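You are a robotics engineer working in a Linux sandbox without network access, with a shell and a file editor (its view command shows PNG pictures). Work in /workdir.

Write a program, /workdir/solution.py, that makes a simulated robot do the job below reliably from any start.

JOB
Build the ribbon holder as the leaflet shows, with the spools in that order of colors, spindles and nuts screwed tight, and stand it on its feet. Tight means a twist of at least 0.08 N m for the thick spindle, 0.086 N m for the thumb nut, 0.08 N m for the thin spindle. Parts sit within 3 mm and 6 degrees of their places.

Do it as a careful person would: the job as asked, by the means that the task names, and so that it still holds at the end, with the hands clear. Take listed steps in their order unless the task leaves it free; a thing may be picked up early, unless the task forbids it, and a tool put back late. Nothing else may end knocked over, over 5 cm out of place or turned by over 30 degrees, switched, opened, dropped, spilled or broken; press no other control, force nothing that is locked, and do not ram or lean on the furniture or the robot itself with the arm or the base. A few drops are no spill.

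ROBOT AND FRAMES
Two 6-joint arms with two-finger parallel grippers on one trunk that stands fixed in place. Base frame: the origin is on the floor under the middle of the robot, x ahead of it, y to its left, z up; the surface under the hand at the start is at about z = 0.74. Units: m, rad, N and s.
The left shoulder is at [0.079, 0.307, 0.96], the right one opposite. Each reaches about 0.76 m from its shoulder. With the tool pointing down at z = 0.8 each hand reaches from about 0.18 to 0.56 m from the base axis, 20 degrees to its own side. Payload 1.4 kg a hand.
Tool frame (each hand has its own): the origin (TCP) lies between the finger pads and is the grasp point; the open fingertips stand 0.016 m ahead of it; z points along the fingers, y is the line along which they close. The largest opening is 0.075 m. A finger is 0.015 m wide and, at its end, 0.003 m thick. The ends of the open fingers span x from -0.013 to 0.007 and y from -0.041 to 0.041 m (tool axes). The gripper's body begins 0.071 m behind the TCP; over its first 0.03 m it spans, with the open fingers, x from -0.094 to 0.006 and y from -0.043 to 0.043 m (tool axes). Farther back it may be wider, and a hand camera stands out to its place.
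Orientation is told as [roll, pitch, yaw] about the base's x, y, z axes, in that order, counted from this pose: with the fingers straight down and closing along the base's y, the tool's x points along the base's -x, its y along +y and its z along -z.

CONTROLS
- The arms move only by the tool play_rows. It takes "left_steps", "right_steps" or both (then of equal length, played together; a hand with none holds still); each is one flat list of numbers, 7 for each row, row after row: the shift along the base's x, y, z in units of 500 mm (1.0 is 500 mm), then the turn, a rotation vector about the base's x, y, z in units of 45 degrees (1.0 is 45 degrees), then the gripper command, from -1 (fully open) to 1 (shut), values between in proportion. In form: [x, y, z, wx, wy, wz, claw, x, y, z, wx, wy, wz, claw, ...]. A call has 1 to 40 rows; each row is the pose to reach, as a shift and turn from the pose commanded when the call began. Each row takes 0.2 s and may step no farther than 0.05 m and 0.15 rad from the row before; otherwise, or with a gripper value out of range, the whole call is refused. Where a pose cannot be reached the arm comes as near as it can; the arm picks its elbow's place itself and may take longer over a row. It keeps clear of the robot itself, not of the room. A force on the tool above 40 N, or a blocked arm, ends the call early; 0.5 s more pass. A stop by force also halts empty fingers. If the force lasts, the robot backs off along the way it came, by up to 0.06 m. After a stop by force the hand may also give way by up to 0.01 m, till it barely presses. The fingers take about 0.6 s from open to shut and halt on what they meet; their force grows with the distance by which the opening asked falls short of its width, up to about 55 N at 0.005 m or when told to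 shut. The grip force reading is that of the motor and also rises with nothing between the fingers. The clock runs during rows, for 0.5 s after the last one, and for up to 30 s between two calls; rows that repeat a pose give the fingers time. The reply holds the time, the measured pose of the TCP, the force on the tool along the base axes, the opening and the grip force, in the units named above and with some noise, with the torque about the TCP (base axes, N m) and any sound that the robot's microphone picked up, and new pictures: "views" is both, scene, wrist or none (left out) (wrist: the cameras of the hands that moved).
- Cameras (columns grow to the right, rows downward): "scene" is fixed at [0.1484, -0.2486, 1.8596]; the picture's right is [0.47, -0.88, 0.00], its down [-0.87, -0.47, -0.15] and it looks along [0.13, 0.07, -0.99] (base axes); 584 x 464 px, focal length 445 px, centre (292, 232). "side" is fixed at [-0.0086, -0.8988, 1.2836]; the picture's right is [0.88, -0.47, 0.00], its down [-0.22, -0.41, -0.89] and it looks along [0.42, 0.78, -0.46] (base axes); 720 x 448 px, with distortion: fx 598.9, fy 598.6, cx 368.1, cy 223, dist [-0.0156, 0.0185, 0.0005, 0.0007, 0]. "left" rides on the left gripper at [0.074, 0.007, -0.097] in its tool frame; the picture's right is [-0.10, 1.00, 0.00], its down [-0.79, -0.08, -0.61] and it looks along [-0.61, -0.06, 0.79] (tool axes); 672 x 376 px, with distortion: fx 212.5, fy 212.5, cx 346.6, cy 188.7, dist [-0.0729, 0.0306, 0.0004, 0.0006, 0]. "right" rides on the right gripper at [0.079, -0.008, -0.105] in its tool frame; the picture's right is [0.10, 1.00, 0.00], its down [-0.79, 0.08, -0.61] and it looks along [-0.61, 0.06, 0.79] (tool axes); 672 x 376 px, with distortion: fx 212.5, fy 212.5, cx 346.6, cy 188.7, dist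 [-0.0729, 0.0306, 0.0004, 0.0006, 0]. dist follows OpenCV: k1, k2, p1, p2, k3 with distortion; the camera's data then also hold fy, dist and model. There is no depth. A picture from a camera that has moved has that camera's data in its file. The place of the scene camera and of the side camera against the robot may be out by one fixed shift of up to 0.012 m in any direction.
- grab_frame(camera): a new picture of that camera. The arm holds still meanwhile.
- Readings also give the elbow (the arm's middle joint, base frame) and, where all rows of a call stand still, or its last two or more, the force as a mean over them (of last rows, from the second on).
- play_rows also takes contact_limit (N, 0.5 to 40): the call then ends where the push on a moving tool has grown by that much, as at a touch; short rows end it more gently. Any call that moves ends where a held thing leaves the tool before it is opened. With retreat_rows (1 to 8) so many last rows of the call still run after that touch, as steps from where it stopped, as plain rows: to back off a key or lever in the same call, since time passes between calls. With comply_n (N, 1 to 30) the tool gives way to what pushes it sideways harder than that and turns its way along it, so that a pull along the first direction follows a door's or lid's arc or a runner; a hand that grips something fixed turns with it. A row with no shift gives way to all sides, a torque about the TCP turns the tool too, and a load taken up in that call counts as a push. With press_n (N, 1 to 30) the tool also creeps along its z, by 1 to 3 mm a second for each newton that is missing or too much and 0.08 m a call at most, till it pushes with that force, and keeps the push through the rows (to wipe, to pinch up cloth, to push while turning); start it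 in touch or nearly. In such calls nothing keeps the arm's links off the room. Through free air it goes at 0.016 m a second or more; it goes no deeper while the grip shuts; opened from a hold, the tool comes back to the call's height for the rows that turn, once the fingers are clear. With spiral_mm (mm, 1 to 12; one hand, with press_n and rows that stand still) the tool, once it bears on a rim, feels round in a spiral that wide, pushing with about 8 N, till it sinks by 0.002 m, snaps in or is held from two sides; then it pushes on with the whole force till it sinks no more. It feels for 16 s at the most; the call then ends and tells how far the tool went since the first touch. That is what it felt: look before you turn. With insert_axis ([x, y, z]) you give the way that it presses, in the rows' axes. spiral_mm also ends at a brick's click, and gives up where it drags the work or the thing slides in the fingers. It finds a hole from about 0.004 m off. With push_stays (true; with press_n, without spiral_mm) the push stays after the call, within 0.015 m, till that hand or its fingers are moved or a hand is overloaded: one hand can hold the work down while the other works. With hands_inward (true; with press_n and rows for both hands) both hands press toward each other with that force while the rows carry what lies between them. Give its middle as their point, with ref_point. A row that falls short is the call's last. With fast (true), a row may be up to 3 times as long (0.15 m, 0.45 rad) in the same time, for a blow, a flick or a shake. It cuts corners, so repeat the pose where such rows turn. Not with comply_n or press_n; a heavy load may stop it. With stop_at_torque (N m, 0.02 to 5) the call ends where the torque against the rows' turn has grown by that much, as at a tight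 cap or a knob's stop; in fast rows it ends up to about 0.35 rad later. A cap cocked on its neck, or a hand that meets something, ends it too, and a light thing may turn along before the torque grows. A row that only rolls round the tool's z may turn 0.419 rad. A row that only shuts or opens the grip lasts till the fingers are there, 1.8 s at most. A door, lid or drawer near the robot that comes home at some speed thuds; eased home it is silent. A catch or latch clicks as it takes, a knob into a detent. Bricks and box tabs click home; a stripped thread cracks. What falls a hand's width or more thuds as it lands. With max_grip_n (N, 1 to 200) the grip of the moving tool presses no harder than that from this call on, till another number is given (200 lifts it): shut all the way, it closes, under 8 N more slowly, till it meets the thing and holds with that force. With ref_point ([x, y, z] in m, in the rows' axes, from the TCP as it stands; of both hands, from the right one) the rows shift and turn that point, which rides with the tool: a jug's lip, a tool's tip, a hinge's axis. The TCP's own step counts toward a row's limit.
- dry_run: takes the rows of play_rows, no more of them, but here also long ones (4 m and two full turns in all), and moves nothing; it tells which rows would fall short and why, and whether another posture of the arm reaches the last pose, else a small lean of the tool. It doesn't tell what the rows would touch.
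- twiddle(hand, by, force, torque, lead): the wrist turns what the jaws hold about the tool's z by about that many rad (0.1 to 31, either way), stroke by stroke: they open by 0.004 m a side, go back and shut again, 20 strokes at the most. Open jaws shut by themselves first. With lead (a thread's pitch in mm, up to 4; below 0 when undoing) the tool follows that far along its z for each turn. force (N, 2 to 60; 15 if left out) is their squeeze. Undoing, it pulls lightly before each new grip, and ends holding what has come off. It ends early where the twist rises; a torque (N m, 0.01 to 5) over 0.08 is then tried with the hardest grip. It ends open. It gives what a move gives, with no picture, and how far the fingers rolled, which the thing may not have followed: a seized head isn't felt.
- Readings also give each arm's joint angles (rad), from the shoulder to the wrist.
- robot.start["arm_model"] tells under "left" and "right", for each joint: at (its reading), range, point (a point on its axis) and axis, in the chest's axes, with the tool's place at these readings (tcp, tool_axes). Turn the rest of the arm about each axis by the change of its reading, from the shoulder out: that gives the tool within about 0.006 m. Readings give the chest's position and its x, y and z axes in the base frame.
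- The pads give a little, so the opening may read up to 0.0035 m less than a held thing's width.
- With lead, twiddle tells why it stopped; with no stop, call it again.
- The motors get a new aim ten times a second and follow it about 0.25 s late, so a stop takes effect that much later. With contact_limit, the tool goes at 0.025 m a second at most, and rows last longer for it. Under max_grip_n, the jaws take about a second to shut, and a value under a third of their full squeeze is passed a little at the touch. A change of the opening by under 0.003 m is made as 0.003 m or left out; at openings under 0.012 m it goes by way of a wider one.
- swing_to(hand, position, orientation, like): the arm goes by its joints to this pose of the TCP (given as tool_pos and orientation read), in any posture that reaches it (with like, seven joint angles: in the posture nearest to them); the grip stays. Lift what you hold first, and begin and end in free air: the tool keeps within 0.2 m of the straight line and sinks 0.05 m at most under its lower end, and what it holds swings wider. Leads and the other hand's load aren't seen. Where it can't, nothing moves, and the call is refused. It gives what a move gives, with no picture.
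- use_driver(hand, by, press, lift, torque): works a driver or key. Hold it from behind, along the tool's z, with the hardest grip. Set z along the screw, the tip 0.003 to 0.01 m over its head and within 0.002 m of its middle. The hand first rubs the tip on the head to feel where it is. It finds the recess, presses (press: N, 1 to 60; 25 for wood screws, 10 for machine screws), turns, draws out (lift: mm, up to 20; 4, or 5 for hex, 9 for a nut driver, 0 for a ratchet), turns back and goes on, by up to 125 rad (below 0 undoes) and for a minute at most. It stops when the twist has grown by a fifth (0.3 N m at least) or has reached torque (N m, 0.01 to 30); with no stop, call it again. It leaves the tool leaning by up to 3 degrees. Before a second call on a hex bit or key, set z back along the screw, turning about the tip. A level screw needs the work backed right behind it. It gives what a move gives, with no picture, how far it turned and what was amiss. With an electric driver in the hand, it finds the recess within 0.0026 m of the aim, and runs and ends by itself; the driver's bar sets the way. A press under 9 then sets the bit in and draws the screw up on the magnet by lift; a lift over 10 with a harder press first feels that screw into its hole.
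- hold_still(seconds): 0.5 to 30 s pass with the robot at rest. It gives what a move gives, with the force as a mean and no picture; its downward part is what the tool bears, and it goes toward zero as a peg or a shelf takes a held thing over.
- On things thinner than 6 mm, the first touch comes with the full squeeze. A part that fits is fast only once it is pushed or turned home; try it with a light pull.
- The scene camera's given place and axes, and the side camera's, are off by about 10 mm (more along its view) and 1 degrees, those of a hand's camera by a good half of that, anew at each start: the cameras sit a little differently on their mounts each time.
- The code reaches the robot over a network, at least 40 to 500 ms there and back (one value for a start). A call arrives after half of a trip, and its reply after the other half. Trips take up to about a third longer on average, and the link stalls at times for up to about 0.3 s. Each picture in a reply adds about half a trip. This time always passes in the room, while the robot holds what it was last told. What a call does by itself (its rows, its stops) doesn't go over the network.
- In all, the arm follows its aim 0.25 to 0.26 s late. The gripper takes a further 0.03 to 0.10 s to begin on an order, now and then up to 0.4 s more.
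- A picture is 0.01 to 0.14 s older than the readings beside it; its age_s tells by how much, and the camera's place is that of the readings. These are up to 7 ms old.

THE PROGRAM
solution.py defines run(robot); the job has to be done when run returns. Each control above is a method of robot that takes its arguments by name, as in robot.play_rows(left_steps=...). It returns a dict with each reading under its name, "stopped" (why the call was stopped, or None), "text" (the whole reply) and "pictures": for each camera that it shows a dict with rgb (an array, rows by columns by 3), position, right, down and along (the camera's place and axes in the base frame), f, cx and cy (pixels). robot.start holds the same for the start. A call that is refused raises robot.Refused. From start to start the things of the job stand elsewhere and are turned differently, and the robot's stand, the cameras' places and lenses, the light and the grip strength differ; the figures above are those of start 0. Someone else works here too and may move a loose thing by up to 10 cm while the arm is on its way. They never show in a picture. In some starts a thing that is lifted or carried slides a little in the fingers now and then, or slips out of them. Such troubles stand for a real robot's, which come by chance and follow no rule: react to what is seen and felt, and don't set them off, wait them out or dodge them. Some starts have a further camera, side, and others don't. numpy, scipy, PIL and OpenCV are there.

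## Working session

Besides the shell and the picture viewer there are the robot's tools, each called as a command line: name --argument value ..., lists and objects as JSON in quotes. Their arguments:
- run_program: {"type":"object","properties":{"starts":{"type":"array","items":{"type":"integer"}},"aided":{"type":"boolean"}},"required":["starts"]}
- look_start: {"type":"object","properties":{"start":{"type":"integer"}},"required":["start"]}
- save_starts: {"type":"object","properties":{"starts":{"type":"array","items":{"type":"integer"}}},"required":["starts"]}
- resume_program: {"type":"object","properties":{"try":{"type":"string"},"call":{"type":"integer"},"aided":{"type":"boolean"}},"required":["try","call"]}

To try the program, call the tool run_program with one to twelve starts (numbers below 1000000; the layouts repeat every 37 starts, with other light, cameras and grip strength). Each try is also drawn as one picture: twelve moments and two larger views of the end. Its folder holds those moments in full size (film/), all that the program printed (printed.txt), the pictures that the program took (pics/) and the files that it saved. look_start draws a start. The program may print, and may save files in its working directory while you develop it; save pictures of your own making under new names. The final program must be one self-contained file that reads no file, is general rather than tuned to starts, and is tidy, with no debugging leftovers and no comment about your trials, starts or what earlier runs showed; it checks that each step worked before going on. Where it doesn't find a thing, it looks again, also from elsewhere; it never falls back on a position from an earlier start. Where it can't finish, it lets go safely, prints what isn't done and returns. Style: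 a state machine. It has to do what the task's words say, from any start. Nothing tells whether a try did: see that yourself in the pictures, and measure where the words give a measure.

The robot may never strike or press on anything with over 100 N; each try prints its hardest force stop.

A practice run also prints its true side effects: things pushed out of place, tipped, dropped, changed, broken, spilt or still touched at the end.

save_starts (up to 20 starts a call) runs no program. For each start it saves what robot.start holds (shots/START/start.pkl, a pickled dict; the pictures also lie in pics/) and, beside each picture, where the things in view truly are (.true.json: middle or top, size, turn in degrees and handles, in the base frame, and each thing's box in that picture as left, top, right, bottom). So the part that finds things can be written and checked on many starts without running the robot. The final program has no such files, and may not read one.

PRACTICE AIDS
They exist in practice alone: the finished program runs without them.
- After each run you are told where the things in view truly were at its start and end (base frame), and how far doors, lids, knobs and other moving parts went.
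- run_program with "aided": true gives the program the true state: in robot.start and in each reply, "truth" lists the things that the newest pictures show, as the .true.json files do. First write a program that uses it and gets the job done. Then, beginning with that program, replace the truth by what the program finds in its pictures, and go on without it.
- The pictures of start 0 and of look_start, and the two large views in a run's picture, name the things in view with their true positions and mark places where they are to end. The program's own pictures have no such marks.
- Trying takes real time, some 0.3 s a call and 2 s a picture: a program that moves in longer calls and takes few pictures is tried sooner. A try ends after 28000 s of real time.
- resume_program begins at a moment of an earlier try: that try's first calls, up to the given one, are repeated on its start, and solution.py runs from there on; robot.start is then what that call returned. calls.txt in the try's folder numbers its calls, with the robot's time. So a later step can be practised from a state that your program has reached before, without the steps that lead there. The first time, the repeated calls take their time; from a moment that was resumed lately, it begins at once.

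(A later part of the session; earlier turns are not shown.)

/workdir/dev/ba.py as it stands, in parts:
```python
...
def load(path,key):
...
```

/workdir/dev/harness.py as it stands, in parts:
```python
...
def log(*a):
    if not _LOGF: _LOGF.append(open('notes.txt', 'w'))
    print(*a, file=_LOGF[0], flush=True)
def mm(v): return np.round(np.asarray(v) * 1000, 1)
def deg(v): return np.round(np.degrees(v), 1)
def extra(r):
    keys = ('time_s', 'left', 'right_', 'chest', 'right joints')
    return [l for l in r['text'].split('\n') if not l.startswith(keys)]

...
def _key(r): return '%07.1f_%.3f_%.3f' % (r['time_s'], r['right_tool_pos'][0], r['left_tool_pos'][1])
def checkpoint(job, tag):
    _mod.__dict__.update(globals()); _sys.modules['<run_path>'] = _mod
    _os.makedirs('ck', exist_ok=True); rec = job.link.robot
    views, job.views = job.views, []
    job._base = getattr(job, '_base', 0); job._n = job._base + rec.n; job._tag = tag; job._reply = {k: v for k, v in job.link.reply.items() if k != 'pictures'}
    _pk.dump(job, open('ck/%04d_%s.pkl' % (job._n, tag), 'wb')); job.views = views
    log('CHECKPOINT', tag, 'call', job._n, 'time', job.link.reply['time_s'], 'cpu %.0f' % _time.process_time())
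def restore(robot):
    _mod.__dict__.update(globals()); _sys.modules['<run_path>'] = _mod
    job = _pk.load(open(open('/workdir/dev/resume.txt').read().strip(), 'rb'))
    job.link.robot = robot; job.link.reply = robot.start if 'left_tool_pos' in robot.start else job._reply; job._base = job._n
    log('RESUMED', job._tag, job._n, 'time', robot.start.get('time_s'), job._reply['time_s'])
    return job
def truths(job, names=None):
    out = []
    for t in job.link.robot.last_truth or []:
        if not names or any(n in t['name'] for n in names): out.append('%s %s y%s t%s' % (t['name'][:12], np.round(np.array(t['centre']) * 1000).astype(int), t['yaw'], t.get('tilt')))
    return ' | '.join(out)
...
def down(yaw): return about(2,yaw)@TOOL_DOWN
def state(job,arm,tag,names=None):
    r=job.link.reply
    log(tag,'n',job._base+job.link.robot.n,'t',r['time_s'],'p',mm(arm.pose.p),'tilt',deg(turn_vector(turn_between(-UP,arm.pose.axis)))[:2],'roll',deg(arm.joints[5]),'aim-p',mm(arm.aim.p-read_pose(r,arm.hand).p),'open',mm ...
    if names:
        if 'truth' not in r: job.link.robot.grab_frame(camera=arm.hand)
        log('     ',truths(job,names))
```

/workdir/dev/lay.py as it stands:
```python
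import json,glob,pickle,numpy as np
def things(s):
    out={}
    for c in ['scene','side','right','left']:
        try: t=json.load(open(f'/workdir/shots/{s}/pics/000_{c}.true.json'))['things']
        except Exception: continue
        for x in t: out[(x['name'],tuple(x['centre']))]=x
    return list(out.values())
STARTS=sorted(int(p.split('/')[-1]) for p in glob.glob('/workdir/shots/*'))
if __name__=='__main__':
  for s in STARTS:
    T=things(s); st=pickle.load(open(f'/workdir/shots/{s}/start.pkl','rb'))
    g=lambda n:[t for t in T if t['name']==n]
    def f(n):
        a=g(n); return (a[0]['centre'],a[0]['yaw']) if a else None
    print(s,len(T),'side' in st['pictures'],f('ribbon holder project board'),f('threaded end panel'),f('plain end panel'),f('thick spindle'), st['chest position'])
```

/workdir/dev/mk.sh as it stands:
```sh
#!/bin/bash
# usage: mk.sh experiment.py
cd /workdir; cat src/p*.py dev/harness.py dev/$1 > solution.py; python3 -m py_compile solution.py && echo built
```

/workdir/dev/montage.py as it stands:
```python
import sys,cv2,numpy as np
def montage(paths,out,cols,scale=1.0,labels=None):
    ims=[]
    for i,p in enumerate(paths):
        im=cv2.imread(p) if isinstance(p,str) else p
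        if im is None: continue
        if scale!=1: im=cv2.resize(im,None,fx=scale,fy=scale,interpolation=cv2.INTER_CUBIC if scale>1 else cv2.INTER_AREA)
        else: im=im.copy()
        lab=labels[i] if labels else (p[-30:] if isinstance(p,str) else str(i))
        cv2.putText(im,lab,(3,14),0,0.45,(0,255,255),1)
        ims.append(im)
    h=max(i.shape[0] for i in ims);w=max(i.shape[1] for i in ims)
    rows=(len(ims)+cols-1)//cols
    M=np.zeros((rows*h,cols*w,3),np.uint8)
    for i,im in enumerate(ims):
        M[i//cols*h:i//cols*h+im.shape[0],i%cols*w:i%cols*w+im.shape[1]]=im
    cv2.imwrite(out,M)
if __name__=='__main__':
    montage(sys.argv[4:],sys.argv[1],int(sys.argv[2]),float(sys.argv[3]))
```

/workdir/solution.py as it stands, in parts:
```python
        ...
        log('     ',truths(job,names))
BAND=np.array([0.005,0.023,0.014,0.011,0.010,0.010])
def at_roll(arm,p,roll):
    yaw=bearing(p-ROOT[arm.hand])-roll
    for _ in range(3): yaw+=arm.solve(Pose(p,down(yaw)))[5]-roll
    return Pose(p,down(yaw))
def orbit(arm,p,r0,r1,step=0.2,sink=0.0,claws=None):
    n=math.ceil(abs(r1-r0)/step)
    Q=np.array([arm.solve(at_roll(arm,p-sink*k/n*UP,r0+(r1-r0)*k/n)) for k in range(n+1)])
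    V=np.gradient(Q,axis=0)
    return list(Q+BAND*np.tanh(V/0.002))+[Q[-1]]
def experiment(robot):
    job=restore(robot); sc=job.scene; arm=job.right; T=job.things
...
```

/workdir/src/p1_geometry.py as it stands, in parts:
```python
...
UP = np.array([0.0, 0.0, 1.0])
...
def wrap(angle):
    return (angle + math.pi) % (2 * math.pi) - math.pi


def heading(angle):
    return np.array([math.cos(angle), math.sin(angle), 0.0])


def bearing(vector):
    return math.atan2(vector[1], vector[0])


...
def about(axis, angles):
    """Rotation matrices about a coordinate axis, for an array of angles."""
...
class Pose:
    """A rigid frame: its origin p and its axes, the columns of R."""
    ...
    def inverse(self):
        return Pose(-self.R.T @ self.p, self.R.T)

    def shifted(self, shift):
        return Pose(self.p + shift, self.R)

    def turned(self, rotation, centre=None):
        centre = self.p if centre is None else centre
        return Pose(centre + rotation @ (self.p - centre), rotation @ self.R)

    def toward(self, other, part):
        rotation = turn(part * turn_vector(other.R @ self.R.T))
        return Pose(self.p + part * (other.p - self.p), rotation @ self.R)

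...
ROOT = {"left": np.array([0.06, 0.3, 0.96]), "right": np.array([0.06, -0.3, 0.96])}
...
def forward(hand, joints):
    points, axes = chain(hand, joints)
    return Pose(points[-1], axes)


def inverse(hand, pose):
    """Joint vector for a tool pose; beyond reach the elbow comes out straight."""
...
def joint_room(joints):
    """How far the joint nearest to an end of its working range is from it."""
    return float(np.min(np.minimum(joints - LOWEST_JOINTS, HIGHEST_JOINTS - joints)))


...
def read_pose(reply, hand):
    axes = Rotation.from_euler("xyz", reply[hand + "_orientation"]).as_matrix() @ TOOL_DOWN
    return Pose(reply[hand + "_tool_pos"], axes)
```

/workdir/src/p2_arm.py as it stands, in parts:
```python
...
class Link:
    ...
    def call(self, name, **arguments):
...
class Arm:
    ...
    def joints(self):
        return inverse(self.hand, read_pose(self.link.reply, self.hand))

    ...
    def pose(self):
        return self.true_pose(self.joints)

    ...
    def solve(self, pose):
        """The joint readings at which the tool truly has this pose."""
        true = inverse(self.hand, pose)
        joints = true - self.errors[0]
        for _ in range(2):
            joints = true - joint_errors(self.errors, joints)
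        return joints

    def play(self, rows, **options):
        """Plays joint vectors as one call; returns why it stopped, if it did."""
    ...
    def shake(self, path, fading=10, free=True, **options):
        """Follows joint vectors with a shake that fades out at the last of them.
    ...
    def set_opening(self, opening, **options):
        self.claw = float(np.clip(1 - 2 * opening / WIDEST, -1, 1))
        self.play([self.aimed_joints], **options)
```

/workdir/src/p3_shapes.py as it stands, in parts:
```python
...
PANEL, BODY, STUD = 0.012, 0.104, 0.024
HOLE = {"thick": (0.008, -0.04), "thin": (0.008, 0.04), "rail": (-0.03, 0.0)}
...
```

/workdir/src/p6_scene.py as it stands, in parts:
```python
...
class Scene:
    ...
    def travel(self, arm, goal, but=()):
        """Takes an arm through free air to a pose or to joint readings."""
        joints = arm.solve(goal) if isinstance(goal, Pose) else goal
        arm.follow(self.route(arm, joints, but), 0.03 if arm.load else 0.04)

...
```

```bash
cd /workdir; cut -c1-200 runs/017_start0/notes.txt
```

```text
RESUMED over 86 time 271.4 271.4
rolled n 87 t 274.6 p [ 412.1 -202.1  871.9] tilt [-0.1  1. ] roll -105.0 aim-p [0.8 0.8 0.6] open 20.9 F [1.5 1.6 0.3] Mz -0.02 grip 16.2 []
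[ 412.7 -201.3  860.4]
hover n 88 t 277.9 p [ 411.9 -201.5  864.3] tilt [0.1 0.9] roll -106.0 aim-p [0.4 0.1 0.5] open 20.9 F [ 0.1  0.5 -0.6] Mz -0.01 grip 16.3 []
down n 89 t 282.2 p [ 410.2 -201.8  859.5] tilt [ 0. -0.] roll -106.0 aim-p [ 2.5  0.6 -7.1] open 20.9 F [-1.7 -0.2  2. ] Mz 0.01 grip 16.4 []
      threaded end [ 416 -160  755] y-91.0 t0 | thick spindl [ 420 -201  830] y70.0 t1
stroke n 90 t 289.7 p [ 414.3 -202.   857.4] tilt [-0.5  0.2] roll 105.3 aim-p [-1.6  0.7 -5. ] open 20.9 F [ 0.3 -0.3  0.2] Mz 0.04 grip 16.6 []
      threaded end [ 416 -160  755] y-91.0 t0 | thick spindl [ 423 -200  828] y-153.0 t0
back n 92 t 294.6 p [ 414.5 -201.9  863.9] tilt [-0.4 -0.2] roll -104.9 aim-p [-1.8  0.5 -3.5] open 40.0 F [2.3 1.3 1.3] Mz -0.02 grip 0.0 []
shut n 93 t 296.9 p [ 415.3 -201.8  863.9] tilt [-0.3 -0.2] roll -105.8 aim-p [-2.6  0.4 -3.5] open 21.1 F [2.2 1.2 1.5] Mz -0.05 grip 13.4 []
stroke n 94 t 301.8 p [ 415.8 -200.7  862. ] tilt [-0.4 -0.1] roll 105.0 aim-p [-3.1 -0.7 -9.6] open 21.1 F [ 1.6 -0.2  3.5] Mz 0.07 grip 14.1 []
      threaded end [ 418 -160  755] y-92.0 t0 | thick spindl [ 425 -200  827] y-16.0 t0
back n 96 t 306.8 p [ 412.9 -201.7  864.5] tilt [-0.4  0.3] roll -104.9 aim-p [-0.1  0.3 -4. ] open 40.0 F [ 0.6  1.5 -0.5] Mz -0.05 grip 0.1 []
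shut n 97 t 309.1 p [ 414.5 -200.8  864.2] tilt [-0.2  0.1] roll -105.8 aim-p [-1.8 -0.6 -3.8] open 21.1 F [ 1.6  0.5 -0.4] Mz 0.0 grip 13.8 []
stroke n 98 t 314.0 p [ 415.7 -202.   862.6] tilt [-0.4 -0. ] roll 104.9 aim-p [ -3.    0.7 -10.2] open 21.1 F [ 1.1 -0.7  2.8] Mz 0.03 grip 13.1 []
      threaded end [ 418 -160  755] y-92.0 t0 | thick spindl [ 425 -200  826] y120.0 t0
back n 100 t 318.9 p [ 414.1 -201.9  862.8] tilt [-0.3 -0.1] roll -104.9 aim-p [-1.4  0.5 -2.4] open 40.0 F [ 2.2  1.5 -0.7] Mz 0.0 grip 0.0 []
shut n 101 t 321.2 p [ 415.2 -202.   862.5] tilt [-0.3 -0.1] roll -106.0 aim-p [-2.5  0.6 -2.1] open 21.1 F [ 1.6  1.  -0.1] Mz 0.0 grip 14.2 []
stroke n 102 t 326.1 p [ 416.1 -201.8  860.7] tilt [-0.3 -0.1] roll 104.7 aim-p [-3.4  0.4 -8.3] open 21.1 F [0.6 0.6 3.3] Mz 0.07 grip 14.4 []
      threaded end [ 419 -160  755] y-93.0 t0 | thick spindl [ 425 -200  825] y-105.0 t0
back n 104 t 331.1 p [ 414.6 -200.8  863.3] tilt [-0.3 -0.1] roll -104.6 aim-p [-1.9 -0.6 -2.9] open 40.0 F [2.3 0.8 0.1] Mz -0.03 grip 0.1 []
shut n 105 t 333.4 p [ 414.9 -200.9  862.8] tilt [-0.3  0.1] roll -105.6 aim-p [-2.2 -0.5 -2.4] open 21.1 F [1.8 1.  0.5] Mz -0.06 grip 14.1 []
stroke n 106 t 338.3 p [ 415.3 -202.   861.1] tilt [-0.4 -0. ] roll 104.8 aim-p [-2.6  0.7 -8.7] open 21.1 F [ 1.  -1.6  5.2] Mz 0.06 grip 14.5 []
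      threaded end [ 419 -160  755] y-94.0 t0 | thick spindl [ 424 -201  824] y30.0 t0
back n 108 t 343.3 p [ 414.9 -202.6  862.3] tilt [-0.3 -0.1] roll -105.4 aim-p [-2.2  1.2 -1.9] open 40.0 F [ 1.4  0.1 -1.5] Mz -0.05 grip 0.1 []
shut n 109 t 345.6 p [ 415.3 -202.5  862.2] tilt [-0.3 -0.1] roll -106.1 aim-p [-2.6  1.2 -1.8] open 21.1 F [1.  0.7 0.8] Mz -0.02 grip 10.0 []
stroke n 110 t 350.6 p [ 415.5 -201.5  860.4] tilt [-0.4  0.1] roll 105.0 aim-p [-2.8  0.1 -8. ] open 21.1 F [ 0.9 -0.5  1.6] Mz 0.01 grip 10.3 []
      threaded end [ 420 -160  755] y-95.0 t0 | thick spindl [ 425 -201  824] y166.0 t0
back n 112 t 355.5 p [ 413.6 -201.3  863.4] tilt [-0.3  0.1] roll -104.7 aim-p [-0.9 -0.1 -3. ] open 40.1 F [2.1 0.4 0.4] Mz -0.03 grip 0.1 []
shut n 113 t 357.6 p [ 414.6 -201.3  863. ] tilt [-0.2  0.1] roll -105.8 aim-p [-1.9 -0.1 -2.6] open 21.1 F [ 1.   1.4 -0.3] Mz -0.06 grip 10.7 []
stroke n 114 t 362.5 p [ 414.1 -203.2  861.3] tilt [-0.6  0.4] roll 104.8 aim-p [-1.3  1.9 -8.8] open 21.1 F [ 0.9 -0.5  3.5] Mz 0.07 grip 11.1 []
      threaded end [ 420 -161  755] y-97.0 t0 | thick spindl [ 423 -201  823] y-59.0 t0
back n 116 t 367.4 p [ 411.6 -203.2  862.8] tilt [-0.4  0.3] roll -104.7 aim-p [ 1.2  1.9 -2.3] open 40.1 F [ 1.   0.4 -0.5] Mz -0.01 grip 0.0 []
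shut n 117 t 369.8 p [ 413.  -202.5  862.9] tilt [-0.3  0.1] roll -105.8 aim-p [-0.3  1.2 -2.4] open 21.1 F [2.7 1.1 0.4] Mz -0.02 grip 10.5 []
stroke n 118 t 374.7 p [ 414.3 -202.   861.1] tilt [-0.6  0.4] roll 105.1 aim-p [-1.5  0.7 -8.6] open 21.1 F [ 0.6 -0.4  3. ] Mz 0.06 grip 10.4 []
      threaded end [ 421 -161  755] y-98.0 t0 | thick spindl [ 423 -201  822] y76.0 t0
back n 120 t 379.6 p [ 413.  -202.3  863.1] tilt [-0.4  0.1] roll -104.7 aim-p [-0.2  0.9 -2.6] open 40.1 F [1.6 0.5 0.2] Mz -0.04 grip 0.0 []
shut n 121 t 381.7 p [ 413.6 -201.7  863.5] tilt [-0.5  0.2] roll -105.5 aim-p [-0.9  0.3 -3.1] open 21.1 F [1.  0.  0.6] Mz -0.02 grip 10.1 []
stroke n 122 t 386.6 p [ 415.  -202.3  861.3] tilt [-0.5 -0. ] roll 104.7 aim-p [-2.3  1.  -8.9] open 21.2 F [-0.3  0.3  1.2] Mz 0.04 grip 10.3 []
      threaded end [ 422 -160  755] y-98.0 t0 | thick spindl [ 424 -201  821] y-148.0 t0
back n 124 t 391.5 p [ 413.2 -202.3  862.3] tilt [-0.4  0.1] roll -104.8 aim-p [-0.5  0.9 -1.8] open 40.1 F [ 1.6  1.2 -0.4] Mz -0.04 grip 0.1 []
shut n 125 t 393.8 p [ 414.1 -201.8  862.2] tilt [-0.4  0. ] roll -105.7 aim-p [-1.4  0.4 -1.8] open 21.1 F [0.4 0.6 0.8] Mz -0.03 grip 14.1 []
stroke n 126 t 398.8 p [ 412.6 -200.5  860.8] tilt [-0.2  0.4] roll 104.8 aim-p [ 0.2 -0.9 -8.3] open 21.1 F [0.5 0.4 2.1] Mz 0.01 grip 13.6 []
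      threaded end [ 443 -163  755] y-134.0 t0 | thick spindl [ 421 -197  820] y-13.0 t0
back n 128 t 403.7 p [ 412.6 -201.3  863.5] tilt [-0.2  0.4] roll -104.6 aim-p [ 0.2 -0.1 -3. ] open 40.0 F [-0.2 -0.2 -0.1] Mz -0.04 grip 0.1 []
shut n 129 t 405.8 p [ 413.5 -200.4  863.6] tilt [-0.2  0.3] roll -105.6 aim-p [-0.8 -1.  -3.1] open 21.2 F [ 1.2  1.3 -0.5] Mz -0.04 grip 11.2 []
stroke n 130 t 410.7 p [ 413.7 -199.2  861.8] tilt [-0.1  0. ] roll 104.7 aim-p [-1.  -2.2 -9.4] open 21.2 F [1.2 0.1 3.6] Mz 0.11 grip 10.8 []
      threaded end [ 387 -219  755] y17.0 t0 | thick spindl [ 423 -200  820] y133.0 t0
back n 132 t 415.6 p [ 413.4 -200.8  862.5] tilt [-0.2  0.2] roll -104.7 aim-p [-0.6 -0.6 -2. ] open 40.3 F [2.  0.4 0.2] Mz -0.03 grip 0.0 []
shut n 133 t 417.9 p [ 413.7 -200.4  862.5] tilt [-0.1  0.2] roll -105.6 aim-p [-1. -1. -2.] open 21.1 F [1.3 1.  0.4] Mz -0.04 grip 12.9 []
stroke n 134 t 422.8 p [ 411.6 -198.2  860.3] tilt [0.1 0.6] roll 104.8 aim-p [ 1.3 -3.2 -7.7] open 21.1 F [0.7 0.9 2.2] Mz 0.06 grip 12.1 []
      threaded end [ 456 -174  755] y-162.0 t0 | thick spindl [ 420 -194  820] y-54.0 t0
back n 136 t 427.8 p [ 412.5 -201.   862.2] tilt [0.1 0.4] roll -105.0 aim-p [ 0.3 -0.4 -1.7] open 40.0 F [2.2 1.  0.5] Mz -0.03 grip 0.0 []
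shut n 137 t 430.1 p [ 413.2 -200.5  862.3] tilt [0.2 0.4] roll -105.9 aim-p [-0.5 -0.8 -1.8] open 21.2 F [0.7 0.3 0. ] Mz -0.03 grip 11.6 []
```

```bash
cd /workdir; python3 - <<'E'
s=open('dev/harness.py').read()
s=s.replace("""    job = _pk.load(open(open('/workdir/dev/resume.txt').read().strip(), 'rb'))""","""    found = sorted(_glob.glob('/workdir/runs/*/ck/*_%s.pkl' % _key(robot.start))) if 'left_tool_pos' in robot.start else []
    job = _pk.load(open(found[-1] if found else open('/workdir/dev/resume.txt').read().strip(), 'rb'))""")
s=s.replace("open('ck/%04d_%s.pkl' % (job._n, tag), 'wb')","open('ck/%04d_%s_%s.pkl' % (job._n, tag, _key(job._reply)), 'wb')")
s+='''BAND=np.array([0.005,0.023,0.014,0.011,0.010,0.010])
def at_roll(arm,p,roll):
    yaw=bearing(p-ROOT[arm.hand])-roll
    for _ in range(3): yaw+=arm.solve(Pose(p,down(yaw)))[5]-roll
    return Pose(p,down(yaw))
def orbit(arm,p,r0,r1,step=0.2,sink=0.0,claws=None):
    n=math.ceil(abs(r1-r0)/step)
    Q=np.array([arm.solve(at_roll(arm,p-sink*k/n*UP,r0+(r1-r0)*k/n)) for k in range(n+1)])
    V=np.gradient(Q,axis=0)
    return list(Q+BAND*np.tanh(V/0.002))+[Q[-1]]
'''
open('dev/harness.py','w').write(s)
E
cat > dev/x5.py <<'E'
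def experiment(robot):
    job=restore(robot); sc=job.scene; arm=job.right; T=job.things
    rod=T['thick']; panel=T['threaded panel'];N=['thick','threaded']
    hole=panel.pose((*HOLE['thick'],0))
    p=hole+(BODY-0.015+0.01)*UP
    arm.aim=forward('right',arm.solve(at_roll(arm,p,-1.85)));arm.claw=1
    arm.set_opening(0,max_grip_n=45);state(job,arm,'hard')
    def still(tag):
        M=[]
        for k in range(1):
            r=job.link.call('hold_still',seconds=1);M.append(r['right_moment'][2])
        state(job,arm,tag+' lag %s'%mm(arm.aimed_joints-arm.joints),N)
    low=p-0.025*UP
    arm.play([arm.solve(at_roll(arm,p-d*UP,-1.85)) for d in(0.008,0.016,0.025)]);still('pressed')
    arm.play(orbit(arm,low,-1.85,-0.5,0.1)[:-1],stop_at_torque=0.1);still('free')
    log(arm.play(orbit(arm,low,-0.5,1.85,0.1)[:-1],stop_at_torque=0.1));state(job,arm,'stop');still('stop')
    r=arm.joints[5]
    for i in range(10):
        job.link.call('play_rows',right_steps=[0,0,0,0,0,-0.025/(math.pi/4),1]*2);arm.aim=arm.aim.turned(about(2,-0.025));still('more')
E
dev/mk.sh x5.py
```

```text
built
```

resume_program --try "017_start0" --call 125 --aided true

```text
start 0: the program ran to its end; ended at 439 s after 27 calls; force stops 0; side effects: ribbon thick is still touched; picture: runs/018_start0/film.png
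truly, at the start (base frame, m): threaded end panel middle [0.416, -0.16, 0.755], turned -91.0 degrees; broad ribbon spool middle [0.468, -0.015, 0.765], turned -87.0 degrees; broad ribbon spool middle [0.299, -0.114, 0.765], turned -2.0 degrees; broad ribbon spool middle [0.43, 0.249, 0.765], turned 138.0 degrees; narrow ribbon spool middle [0.546, -0.08, 0.759], turned 7.0 degrees; narrow ribbon spool middle [0.244, 0.266, 0.758], turned 164.0 degrees; narrow ribbon spool middle [0.492, 0.067, 0.759], turned 159.0 degrees; narrow ribbon spool middle [0.556, 0.148, 0.759], turned 87.0 degrees; narrow ribbon spool middle [0.404, 0.118, 0.759], turned -105.0 degrees; cross rail middle [0.3, -0.518, 0.815], turned -91.0 degrees; plain end panel middle [0.431, -0.46, 0.794], turned -91.0 degrees; thick spindle middle [0.302, -0.418, 0.822], turned -91.0 degrees; thumb nut middle [0.548, -0.222, 0.757], turned 29.0 degrees; thin spindle middle [0.301, -0.468, 0.822], turned -91.0 degrees; thumb nut middle [0.495, -0.415, 0.757], turned 100.0 degrees; ribbon holder project board middle [0.431, -0.16, 0.752], turned -91.0 degrees
truly, at the end (base frame, m): threaded end panel middle [0.432, -0.161, 0.755], turned -110.0 degrees; broad ribbon spool middle [0.468, -0.015, 0.765], turned -87.0 degrees; broad ribbon spool middle [0.299, -0.114, 0.765], turned -2.0 degrees; broad ribbon spool middle [0.43, 0.249, 0.765], turned 138.0 degrees; narrow ribbon spool middle [0.546, -0.08, 0.759], turned 7.0 degrees; narrow ribbon spool middle [0.244, 0.266, 0.758], turned 164.0 degrees; narrow ribbon spool middle [0.492, 0.067, 0.759], turned 159.0 degrees; narrow ribbon spool middle [0.556, 0.148, 0.759], turned 87.0 degrees; narrow ribbon spool middle [0.404, 0.118, 0.759],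 turned -105.0 degrees; cross rail middle [0.3, -0.518, 0.815], turned -91.0 degrees; plain end panel middle [0.431, -0.46, 0.794], turned -91.0 degrees; thick spindle middle [0.426, -0.201, 0.82], turned 0.0 degrees; thumb nut middle [0.548, -0.222, 0.757], turned 29.0 degrees; thin spindle middle [0.301, -0.468, 0.822], turned -91.0 degrees; thumb nut middle [0.495, -0.415, 0.757], turned 100.0 degrees; ribbon holder project board middle [0.431, -0.16, 0.752], turned -91.0 degrees
```

```bash
cd /workdir; cut -c1-300 runs/018_start0/notes.txt
```

```text
RESUMED over 86 time 393.8 271.4
hard n 87 t 395.2 p [ 414.1 -201.7  862.1] tilt [-0.4  0. ] roll -105.7 aim-p [-1.4  0.3 -1.7] open 20.5 F [1.6 0.2 0.2] Mz -0.02 grip 41.8 []
pressed lag [ -0.5  45.6  42.6 -79.6  -9.8  -4.2] n 89 t 398.2 p [ 414.  -202.4  860.6] tilt [-0.3 -0.6] roll -105.8 aim-p [ -1.3   1.1 -25.4] open 20.5 F [ 0.4  1.7 13.1] Mz -0.04 grip 41.3 []
      threaded end [ 422 -160  755] y-99.0 t0 | thick spindl [ 424 -201  821] y-149.0 t0
free lag [ -5.5  61.1  29.  -59.4 -12.6  16.9] n 91 t 403.7 p [ 414.9 -202.8  860.1] tilt [-0.5 -0.8] roll -29.0 aim-p [ -2.8  -0.3 -29.9] open 20.7 F [-3.  -1.2 10.4] Mz 0.01 grip 42.4 []
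      threaded end [ 423 -161  755] y-99.0 t0 | thick spindl [ 424 -201  821] y130.0 t0
stopped in row 21 (right hand): the torque grew by the amount asked; the commanded pose is now the measured one
stop n 92 t 408.9 p [ 414.1 -203.9  860.7] tilt [-0.7 -1.3] roll 78.0 aim-p [0. 0. 0.] open 20.7 F [-2.1  0.1 -0.2] Mz -0.06 grip 42.3 ['stopped in row 21 (right hand): the torque grew by the amount asked; the commanded pose is now the measured one']
stop lag [ 0.5 -1.3  2.3 -3.   1.9  7.3] n 93 t 410.6 p [ 413.8 -203.9  860.9] tilt [-0.6 -1.2] roll 77.6 aim-p [ 0.4  0.  -0.1] open 20.7 F [-1.9  0.5  0.4] Mz -0.06 grip 42.6 []
      threaded end [ 421 -160  756] y-98.0 t0 | thick spindl [ 423 -201  820] y13.0 t0
more lag [ 1.6 -4.2  6.5 -3.2  3.3 32.4] n 95 t 413.4 p [ 413.9 -204.3  860.9] tilt [-0.6 -1.2] roll 77.6 aim-p [ 0.3  0.4 -0.1] open 20.7 F [-0.5  0.4  0.9] Mz -0.02 grip 42.0 []
      threaded end [ 421 -160  756] y-98.0 t0 | thick spindl [ 423 -201  820] y13.0 t0
more lag [-0.1 -7.4 11.7 -6.2 -2.  31.9] n 97 t 416.1 p [ 414.6 -204.4  860.7] tilt [-1.  -1.1] roll 79.0 aim-p [-0.4  0.5  0. ] open 20.7 F [ 1.3 -0.4 -0.1] Mz 0.05 grip 41.9 []
      threaded end [ 423 -161  755] y-100.0 t0 | thick spindl [ 424 -202  820] y11.0 t0
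more lag [-1.3 -8.6 13.7 -6.8 -3.  31.7] n 99 t 418.9 p [ 414.9 -203.9  860.7] tilt [-1.1 -1.1] roll 80.5 aim-p [-0.7  0.1  0. ] open 20.7 F [ 0.1 -0.1  0.5] Mz 0.1 grip 41.6 []
      threaded end [ 424 -161  755] y-101.0 t0 | thick spindl [ 424 -202  820] y10.0 t0
more lag [ -1.4 -12.4  19.8 -11.2  -2.2  32.4] n 101 t 421.7 p [ 415.4 -203.6  860.8] tilt [-1.2 -0.9] roll 81.9 aim-p [-1.2 -0.2 -0.1] open 20.7 F [ 1.1 -0.7  0.7] Mz 0.09 grip 42.3 []
      threaded end [ 425 -161  755] y-102.0 t0 | thick spindl [ 424 -202  820] y8.0 t0
more lag [ -0.9 -14.9  22.9 -11.9  -0.9  35.9] n 103 t 424.5 p [ 415.9 -203.4  860.7] tilt [-1.2 -0.8] roll 83.1 aim-p [-1.7 -0.3  0. ] open 20.5 F [ 1.6 -1.   1.6] Mz 0.11 grip 41.9 []
      threaded end [ 426 -161  755] y-103.0 t0 | thick spindl [ 425 -202  820] y7.0 t0
more lag [  0.1 -17.3  25.5 -13.4  -0.1  31.8] n 105 t 427.3 p [ 416.4 -203.4  860.5] tilt [-1.2 -0.7] roll 84.8 aim-p [-2.2 -0.2  0.2] open 20.5 F [2.5 0.5 1.6] Mz 0.08 grip 41.5 []
      threaded end [ 428 -161  755] y-105.0 t0 | thick spindl [ 425 -202  820] y6.0 t0
more lag [  1.2 -19.   28.3 -14.3   1.3  36.9] n 107 t 430.1 p [ 416.8 -203.5  860.6] tilt [-1.2 -0.6] roll 86.0 aim-p [-2.6 -0.1  0.1] open 20.5 F [ 1.9 -0.2  1.2] Mz 0.11 grip 42.1 []
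      threaded end [ 429 -161  755] y-106.0 t0 | thick spindl [ 426 -201  820] y4.0 t0
more lag [  1.  -21.9  33.4 -16.6   1.3  35.6] n 109 t 432.9 p [ 417.7 -203.1  860.7] tilt [-1.3 -0.6] roll 87.5 aim-p [-3.5 -0.4 -0.1] open 20.5 F [1.9 0.1 1.6] Mz 0.07 grip 42.1 []
      threaded end [ 431 -160  755] y-108.0 t0 | thick spindl [ 426 -201  820] y3.0 t0
more lag [  3.3 -21.1  31.8 -13.6   3.6  37.9] n 111 t 435.7 p [ 418.  -203.4  860.7] tilt [-1.2 -0.6] roll 88.9 aim-p [-3.8  0.  -0.1] open 20.5 F [3.8 0.  3.5] Mz 0.11 grip 41.9 []
      threaded end [ 432 -160  755] y-109.0 t0 | thick spindl [ 427 -201  820] y2.0 t0
more lag [  3.6 -20.7  31.2 -15.    1.8  42.3] n 113 t 438.5 p [ 417.4 -203.9  860.6] tilt [-1.4 -0.4] roll 90.1 aim-p [-3.2  0.5  0. ] open 20.5 F [2.9 0.4 3.2] Mz 0.14 grip 41.4 []
      threaded end [ 432 -161  755] y-110.0 t0 | thick spindl [ 426 -201  820] y0.0 t0
```

```bash
cd /workdir; cat > dev/x5.py <<'E'
def experiment(robot):
    job=restore(robot); sc=job.scene; arm=job.right; T=job.things
    rod=T['thick']; panel=T['threaded panel'];N=['thick','threaded']
    hole=panel.pose((*HOLE['thick'],0))
    p=hole+(BODY-0.015+0.01)*UP
    arm.aim=forward('right',arm.solve(at_roll(arm,p,-1.85)));arm.claw=1
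    arm.set_opening(0,max_grip_n=55)
    low=p-0.04*UP
    arm.play([arm.solve(at_roll(arm,p-d*UP,-1.85)) for d in(0.008,0.016,0.025,0.032,0.04)])
    arm.play(orbit(arm,low,-1.85,0.6,0.1)[:-1])
    for i,r in enumerate(np.arange(0.7,1.95,0.08)):
        arm.play(orbit(arm,low,r-0.08,r,0.1)[1:2]*4);R=job.link.reply
        log('yaw %.1f lag %.1f Mz %.2f Fz %.1f z %.1f'%(deg(arm.pose.yaw),mm(wrap(arm.aim.yaw-read_pose(R,'right').yaw)),R['right_moment'][2],R['right_wrist_force'][2],mm(arm.pose.p[2])),extra(R))
        if i%3==0: robot.grab_frame(camera='right');log('     ',truths(job,N))
E
dev/mk.sh x5.py
```

```text
built
```

resume_program --try "017_start0" --call 125 --aided true

```text
start 0: the program ran to its end; ended at 429 s after 25 calls; force stops 0; side effects: ribbon thick is still touched; picture: runs/019_start0/film.png
truly, at the start (base frame, m): threaded end panel middle [0.416, -0.16, 0.755], turned -91.0 degrees; broad ribbon spool middle [0.468, -0.015, 0.765], turned -87.0 degrees; broad ribbon spool middle [0.299, -0.114, 0.765], turned -2.0 degrees; broad ribbon spool middle [0.43, 0.249, 0.765], turned 138.0 degrees; narrow ribbon spool middle [0.546, -0.08, 0.759], turned 7.0 degrees; narrow ribbon spool middle [0.244, 0.266, 0.758], turned 164.0 degrees; narrow ribbon spool middle [0.492, 0.067, 0.759], turned 159.0 degrees; narrow ribbon spool middle [0.556, 0.148, 0.759], turned 87.0 degrees; narrow ribbon spool middle [0.404, 0.118, 0.759], turned -105.0 degrees; cross rail middle [0.3, -0.518, 0.815], turned -91.0 degrees; plain end panel middle [0.431, -0.46, 0.794], turned -91.0 degrees; thick spindle middle [0.302, -0.418, 0.822], turned -91.0 degrees; thumb nut middle [0.548, -0.222, 0.757], turned 29.0 degrees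; thin spindle middle [0.301, -0.468, 0.822], turned -91.0 degrees; thumb nut middle [0.495, -0.415, 0.757], turned 100.0 degrees; ribbon holder project board middle [0.431, -0.16, 0.752], turned -91.0 degrees
truly, at the end (base frame, m): threaded end panel middle [0.439, -0.17, 0.755], turned -123.0 degrees; broad ribbon spool middle [0.468, -0.015, 0.765], turned -87.0 degrees; broad ribbon spool middle [0.299, -0.114, 0.765], turned -2.0 degrees; broad ribbon spool middle [0.43, 0.249, 0.765], turned 138.0 degrees; narrow ribbon spool middle [0.546, -0.08, 0.759], turned 7.0 degrees; narrow ribbon spool middle [0.244, 0.266, 0.758], turned 164.0 degrees; narrow ribbon spool middle [0.492, 0.067, 0.759], turned 159.0 degrees; narrow ribbon spool middle [0.556, 0.148, 0.759], turned 87.0 degrees; narrow ribbon spool middle [0.404, 0.118, 0.759], turned -105.0 degrees; cross rail middle [0.3, -0.518, 0.815], turned -91.0 degrees; plain end panel middle [0.431, -0.46, 0.794], turned -91.0 degrees; thick spindle middle [0.423, -0.208, 0.82], turned -15.0 degrees; thumb nut middle [0.548, -0.222, 0.757], turned 29.0 degrees; thin spindle middle [0.301, -0.468, 0.822], turned -91.0 degrees; thumb nut middle [0.495, -0.415, 0.757], turned 100.0 degrees; ribbon holder project board middle [0.431, -0.16, 0.752], turned -91.0 degrees
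```

```bash
cd /workdir; cut -c1-300 runs/019_start0/notes.txt
```

```text
RESUMED over 86 time 393.8 271.4
yaw 155.1 lag -21.7 Mz 0.04 Fz 13.8 z 858.9 []
      threaded end [ 423 -161  755] y-99.0 t0 | thick spindl [ 424 -201  820] y53.0 t0
yaw 150.1 lag -22.3 Mz 0.06 Fz 15.9 z 858.8 []
yaw 144.9 lag -18.4 Mz 0.05 Fz 16.0 z 858.8 []
yaw 140.1 lag -21.9 Mz 0.06 Fz 15.7 z 858.7 []
      threaded end [ 423 -160  755] y-99.0 t0 | thick spindl [ 424 -201  820] y38.0 t0
yaw 135.1 lag -19.8 Mz 0.04 Fz 15.8 z 858.7 []
yaw 130.8 lag -30.1 Mz 0.07 Fz 16.3 z 858.6 []
yaw 125.9 lag -29.6 Mz 0.10 Fz 16.7 z 858.5 []
      threaded end [ 423 -160  755] y-99.0 t0 | thick spindl [ 424 -201  820] y24.0 t0
yaw 121.3 lag -32.3 Mz 0.16 Fz 17.1 z 858.5 []
yaw 116.3 lag -28.2 Mz 0.17 Fz 16.8 z 858.5 []
yaw 111.6 lag -28.1 Mz 0.18 Fz 17.9 z 858.4 []
      threaded end [ 423 -160  755] y-100.0 t0 | thick spindl [ 424 -201  820] y9.0 t0
yaw 107.9 lag -43.9 Mz 0.30 Fz 17.3 z 858.4 []
yaw 103.4 lag -45.3 Mz 0.36 Fz 16.5 z 858.2 []
yaw 98.7 lag -41.5 Mz 0.40 Fz 17.5 z 858.2 []
      threaded end [ 432 -166  755] y-111.0 t0 | thick spindl [ 425 -206  820] y-3.0 t0
yaw 94.2 lag -39.8 Mz 0.38 Fz 17.5 z 858.2 []
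yaw 89.7 lag -38.8 Mz 0.40 Fz 18.1 z 858.3 []
yaw 85.2 lag -36.5 Mz 0.41 Fz 19.1 z 858.0 []
      threaded end [ 439 -170  755] y-123.0 t0 | thick spindl [ 423 -208  820] y-15.0 t0
```

```bash
cd /workdir/dev; cat > a.py <<'E'
from off import *
import lay
for z in (0.871,0.905):
  for sgn in (1,-1):
    print('z',z,'tool y up' if sgn>0 else 'tool y down','rows: TCP radius, cols: tool heading rel. radial (deg); joint room x100')
    H=range(-120,121,10);print('     ',' '.join('%4d'%h for h in H))
    for r in np.arange(0.32,0.56,0.03):
        row=[]
        for h in H:
            zt=heading(math.radians(h));y=sgn*UP;R=np.column_stack([np.cross(y,zt),y,zt])
            q=inverse('right',Pose(ROOT['right']*(1,1,0)+(r,0,z),R));m=joint_room(q)
            row.append('%4d'%(100*m) if m>-0.06 else '   .')
        print('%.2f '%r,' '.join(row))
for s in lay.STARTS:
    T=lay.things(s);b=[t for t in T if 'board' in t['name']]
    if b and s<37: print(s,b[0]['centre'][:2],round(b[0]['yaw']+90),end=' | ')
E
python3 a.py
```

```text
z 0.871 tool y up rows: TCP radius, cols: tool heading rel. radial (deg); joint room x100
      -120 -110 -100  -90  -80  -70  -60  -50  -40  -30  -20  -10    0   10   20   30   40   50   60   70   80   90  100  110  120
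0.32     .    .    .    .    .    .    .    .    .    .    .    .    .    .    .    .    .    .    .    .    .    .    .    .    .
0.35     .    .    .    .    .    .    .    .    .    .    .    .    .    .    .    .    .    .    .    .    .    .    .    .    .
0.38     .    .    .    .    .    .    .    .    .    .    .    .    .    .    .    .    .    .    .    .    .    .    .    .    .
0.41     .    .    .    .    .    .    .    .    .    .    .    .    .    .    .    .    .    .    0    .    .    .    .    .    .
0.44     .    .    .    .    .    .    .    .    .    .    .    .    .    .    .    .    .    1    3    .    .    .    .    .    .
0.47     .    .    .    .    .    .    .    .    .    .    .    .    .    .    .    .    1   11    6    .    .    .    .    .    .
0.50     .    .    .    .    .    .    1    .    .    .    .    .    .    .    .    1   10   20    8    .    .    .    .    .    .
0.53     .    .    .    .    .   -5   11    2   -4    .    .    .    .   -4    2   10   20   27   10    .    .    .    .    .    .
0.56     .    .    .    .    .   -3   16   12    5    1   -1   -1    0    5   12   20   30   29   12   -4    .    .    .    .    .
z 0.871 tool y down rows: TCP radius, cols: tool heading rel. radial (deg); joint room x100
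      -120 -110 -100  -90  -80  -70  -60  -50  -40  -30  -20  -10    0   10   20   30   40   50   60   70   80   90  100  110  120
0.32     .    .    .    .    .    .    .    .    .    .    .    .    .    .    .    .    .    .    .    .    .    .    .    .    .
0.35     .    .    .    .    .    .    .    .    .    .    .    .    .    .    .    .    .    .    .    .    .    .    .    .    .
0.38     .    .    .    .    .    .    .    .    .    .    .    .    .    .    .    .    .    .    .    .    .    .    .    .    .
0.41     .    .    .    .    .    .    0    .    .    .    .    .    .    .    .    .    .    .    .    .    .    .    .    .    .
0.44     .    .    .    .    .    .    3    1    .    .    .    .    .    .    .    .    .    .    .    .    .    .    .    .    .
0.47     .    .    .    .    .    .    6   11    1    .    .    .    .    .    .    .    .    .    .    .    .    .    .    .    .
0.50     .    .    .    .    .    .    8   20   10    1    .    .    .    .    .    .    .    .    1    .    .    .    .    .    .
0.53     .    .    .    .    .    .   10   27   20   10    2   -4    .    .    .    .   -4    2   11   -5    .    .    .    .    .
0.56     .    .    .    .    .   -4   12   29   30   20   12    5    0   -1   -1    1    5   12   16   -3    .    .    .    .    .
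z 0.905 tool y up rows: TCP radius, cols: tool heading rel. radial (deg); joint room x100
      -120 -110 -100  -90  -80  -70  -60  -50  -40  -30  -20  -10    0   10   20   30   40   50   60   70   80   90  100  110  120
0.32     .    .    .    .    .    .    .    .    .    .    .    .    .    .    .    .    .    .    .    .    .    .    .    .    .
0.35     .    .    .    .    .    .    .    .    .    .    .    .    .    .    .    .    .    .    .    .    .    .    .    .    .
0.38     .    .    .    .    .    .    .    .    .    .    .    .    .    .    .    .    .    .   -2    .    .    .    .    .    .
0.41     .    .    .    .    .    .    .    .    .    .    .    .    .    .    .    .    .    1    0    .    .    .    .    .    .
0.44     .    .    .    .    .    .    .    .    .    .    .    .    .    .    .    .    0   10    3    .    .    .    .    .    .
0.47     .    .    .    .    .    .    1    .    .    .    .    .    .    .    .    0    9   18    6    .    .    .    .    .    .
0.50     .    .    .    .    .    .   10    2   -4    .    .    .    .   -4    1    9   18   25    8    .    .    .    .    .    .
0.53     .    .    .    .    .   -5   14   11    4    0   -2   -2    0    4   11   18   27   27   10    .    .    .    .    .    .
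0.56     .    .    .    .    .   -3   16   20   14    9    7    7    9   13   20   27   36   29   12   -4    .    .    .    .    .
z 0.905 tool y down rows: TCP radius, cols: tool heading rel. radial (deg); joint room x100
      -120 -110 -100  -90  -80  -70  -60  -50  -40  -30  -20  -10    0   10   20   30   40   50   60   70   80   90  100  110  120
0.32     .    .    .    .    .    .    .    .    .    .    .    .    .    .    .    .    .    .    .    .    .    .    .    .    .
0.35     .    .    .    .    .    .    .    .    .    .    .    .    .    .    .    .    .    .    .    .    .    .    .    .    .
0.38     .    .    .    .    .    .   -2    .    .    .    .    .    .    .    .    .    .    .    .    .    .    .    .    .    .
0.41     .    .    .    .    .    .    0    1    .    .    .    .    .    .    .    .    .    .    .    .    .    .    .    .    .
0.44     .    .    .    .    .    .    3   10    0    .    .    .    .    .    .    .    .    .    .    .    .    .    .    .    .
0.47     .    .    .    .    .    .    6   18    9    0    .    .    .    .    .    .    .    .    1    .    .    .    .    .    .
0.50     .    .    .    .    .    .    8   25   18    9    1   -4    .    .    .    .   -4    2   10    .    .    .    .    .    .
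0.53     .    .    .    .    .    .   10   27   27   18   11    4    0   -2   -2    0    4   11   14   -5    .    .    .    .    .
0.56     .    .    .    .    .   -4   12   29   36   27   20   13    9    7    7    9   14   20   16   -3    .    .    .    .    .
0 [0.431, -0.16] -1 | 1 [0.546, -0.114] 0 | 2 [0.5, 0.01] 0 | 3 [0.495, 0.088] -1 | 4 [0.423, 0.037] 4 | 5 [0.439, 0.035] -1 | 6 [0.439, -0.028] -1 | 7 [0.394, 0.033] 0 | 8 [0.552, 0.068] -1 | 9 [0.503, 0.026] 0 | 10 [0.522, -0.117] -1 | 11 [0.432, -0.192] 2 | 12 [0.499, -0.071] -1 | 13 [0.484, 0.077] -1 | 14 [0.533, 0.046] 2 | 16 [0.419, -0.035] -2 | 17 [0.42, -0.027] 3 | 19 [0.534, -0.044] -1 | 20 [0.431, 0.01] -3 | 21 [0.449, -0.002] 0 | 22 [0.44, 0.045] 0 | 23 [0.539, 0.053] -1 | 24 [0.399, 0.093] 0 | 25 [0.541, -0.075] -1 | 26 [0.491, -0.035] -2 | 27 [0.4, -0.181] 0 | 28 [0.464, -0.113] 0 | 29 [0.503, -0.014] 0 | 30 [0.446, -0.062] 1 | 31 [0.451, 0.095] -1 | 32 [0.381, -0.225] -3 | 33 [0.537, -0.074] 0 | 35 [0.539, -0.133] -1 | 36 [0.476, 0.058] 0 | 
```

```bash
cd /workdir; cat > dev/x6.py <<'E'
def experiment(robot):
    job=restore(robot); sc=job.scene; arm=job.right;rng=np.random.default_rng(0)
    for P,roll in(((0.43,-0.15,0.87),-1.7),((0.46,-0.05,0.86),0.9)):
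        g0=at_roll(arm,np.array(P),roll);sc.travel(arm,g0);q=arm.solve(g0);log('posture',deg(q))
        arm.shake([q]);offs=[]
        for k in range(3): arm.shake([q],free=False);offs.append(read_pose(job.link.reply,'right'))
        arm.aim=offs[0].toward(offs[1],0.5).toward(offs[2],0.33)
        for t in range(6):
            g=g0.shifted(np.r_[rng.uniform(-0.004,0.004,2),0.008*(-1)**t]);q=arm.solve(g)
            way=np.zeros(6);cmd=arm.joints;out=[]
            for it in range(5):
                e=q-arm.joints;need=np.sign(e)*(np.abs(e)>[0.001,0.002,0.003,0.002,0.002,0.004])
                same=(need==way)&(need!=0)
                new=np.where(same,cmd+e,np.where(need!=0,q+0.75*BAND*need,arm.joints+0.3*BAND*way))
                way=np.where(need!=0,need,0);cmd=new
                rows=[new,new+1e-9]
                arm.play(rows);out.append(mm(arm.pose.p-g.p))
            log(*out,mm(arm.joints-q))
E
echo /workdir/runs/011_start0/ck/0072_surveyed.pkl > dev/resume.txt;dev/mk.sh x6.py
```

```text
built
```

resume_program --try "011_start0" --call 72

```text
start 0: the program ran to its end; ended at 328 s after 70 calls; force stops 0; side effects: none; picture: runs/020_start0/film.png
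truly, at the start (base frame, m): threaded end panel middle [0.416, -0.16, 0.755], turned -91.0 degrees; broad ribbon spool middle [0.468, -0.015, 0.765], turned -87.0 degrees; broad ribbon spool middle [0.299, -0.114, 0.765], turned -2.0 degrees; broad ribbon spool middle [0.43, 0.249, 0.765], turned 138.0 degrees; narrow ribbon spool middle [0.546, -0.08, 0.759], turned 7.0 degrees; narrow ribbon spool middle [0.244, 0.266, 0.758], turned 164.0 degrees; narrow ribbon spool middle [0.492, 0.067, 0.759], turned 159.0 degrees; narrow ribbon spool middle [0.556, 0.148, 0.759], turned 87.0 degrees; narrow ribbon spool middle [0.404, 0.118, 0.759], turned -105.0 degrees; cross rail middle [0.3, -0.518, 0.815], turned -91.0 degrees; plain end panel middle [0.431, -0.46, 0.794], turned -91.0 degrees; thick spindle middle [0.302, -0.418, 0.822], turned -91.0 degrees; thumb nut middle [0.548, -0.222, 0.757], turned 29.0 degrees; thin spindle middle [0.301, -0.468, 0.822], turned -91.0 degrees; thumb nut middle [0.495, -0.415, 0.757], turned 100.0 degrees; ribbon holder project board middle [0.431, -0.16, 0.752], turned -91.0 degrees
truly, at the end (base frame, m): threaded end panel middle [0.416, -0.16, 0.755], turned -91.0 degrees; broad ribbon spool middle [0.468, -0.015, 0.765], turned -87.0 degrees; broad ribbon spool middle [0.299, -0.114, 0.765], turned -2.0 degrees; broad ribbon spool middle [0.43, 0.249, 0.765], turned 138.0 degrees; narrow ribbon spool middle [0.546, -0.08, 0.759], turned 7.0 degrees; narrow ribbon spool middle [0.244, 0.266, 0.758], turned 164.0 degrees; narrow ribbon spool middle [0.492, 0.067, 0.759], turned 159.0 degrees; narrow ribbon spool middle [0.556, 0.148, 0.759], turned 87.0 degrees; narrow ribbon spool middle [0.404, 0.118, 0.759], turned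 -105.0 degrees; cross rail middle [0.3, -0.518, 0.815], turned -91.0 degrees; plain end panel middle [0.431, -0.46, 0.794], turned -91.0 degrees; thick spindle middle [0.302, -0.418, 0.822], turned -91.0 degrees; thumb nut middle [0.548, -0.222, 0.757], turned 29.0 degrees; thin spindle middle [0.301, -0.468, 0.822], turned -91.0 degrees; thumb nut middle [0.495, -0.415, 0.757], turned 100.0 degrees; ribbon holder project board middle [0.431, -0.16, 0.752], turned -91.0 degrees
```

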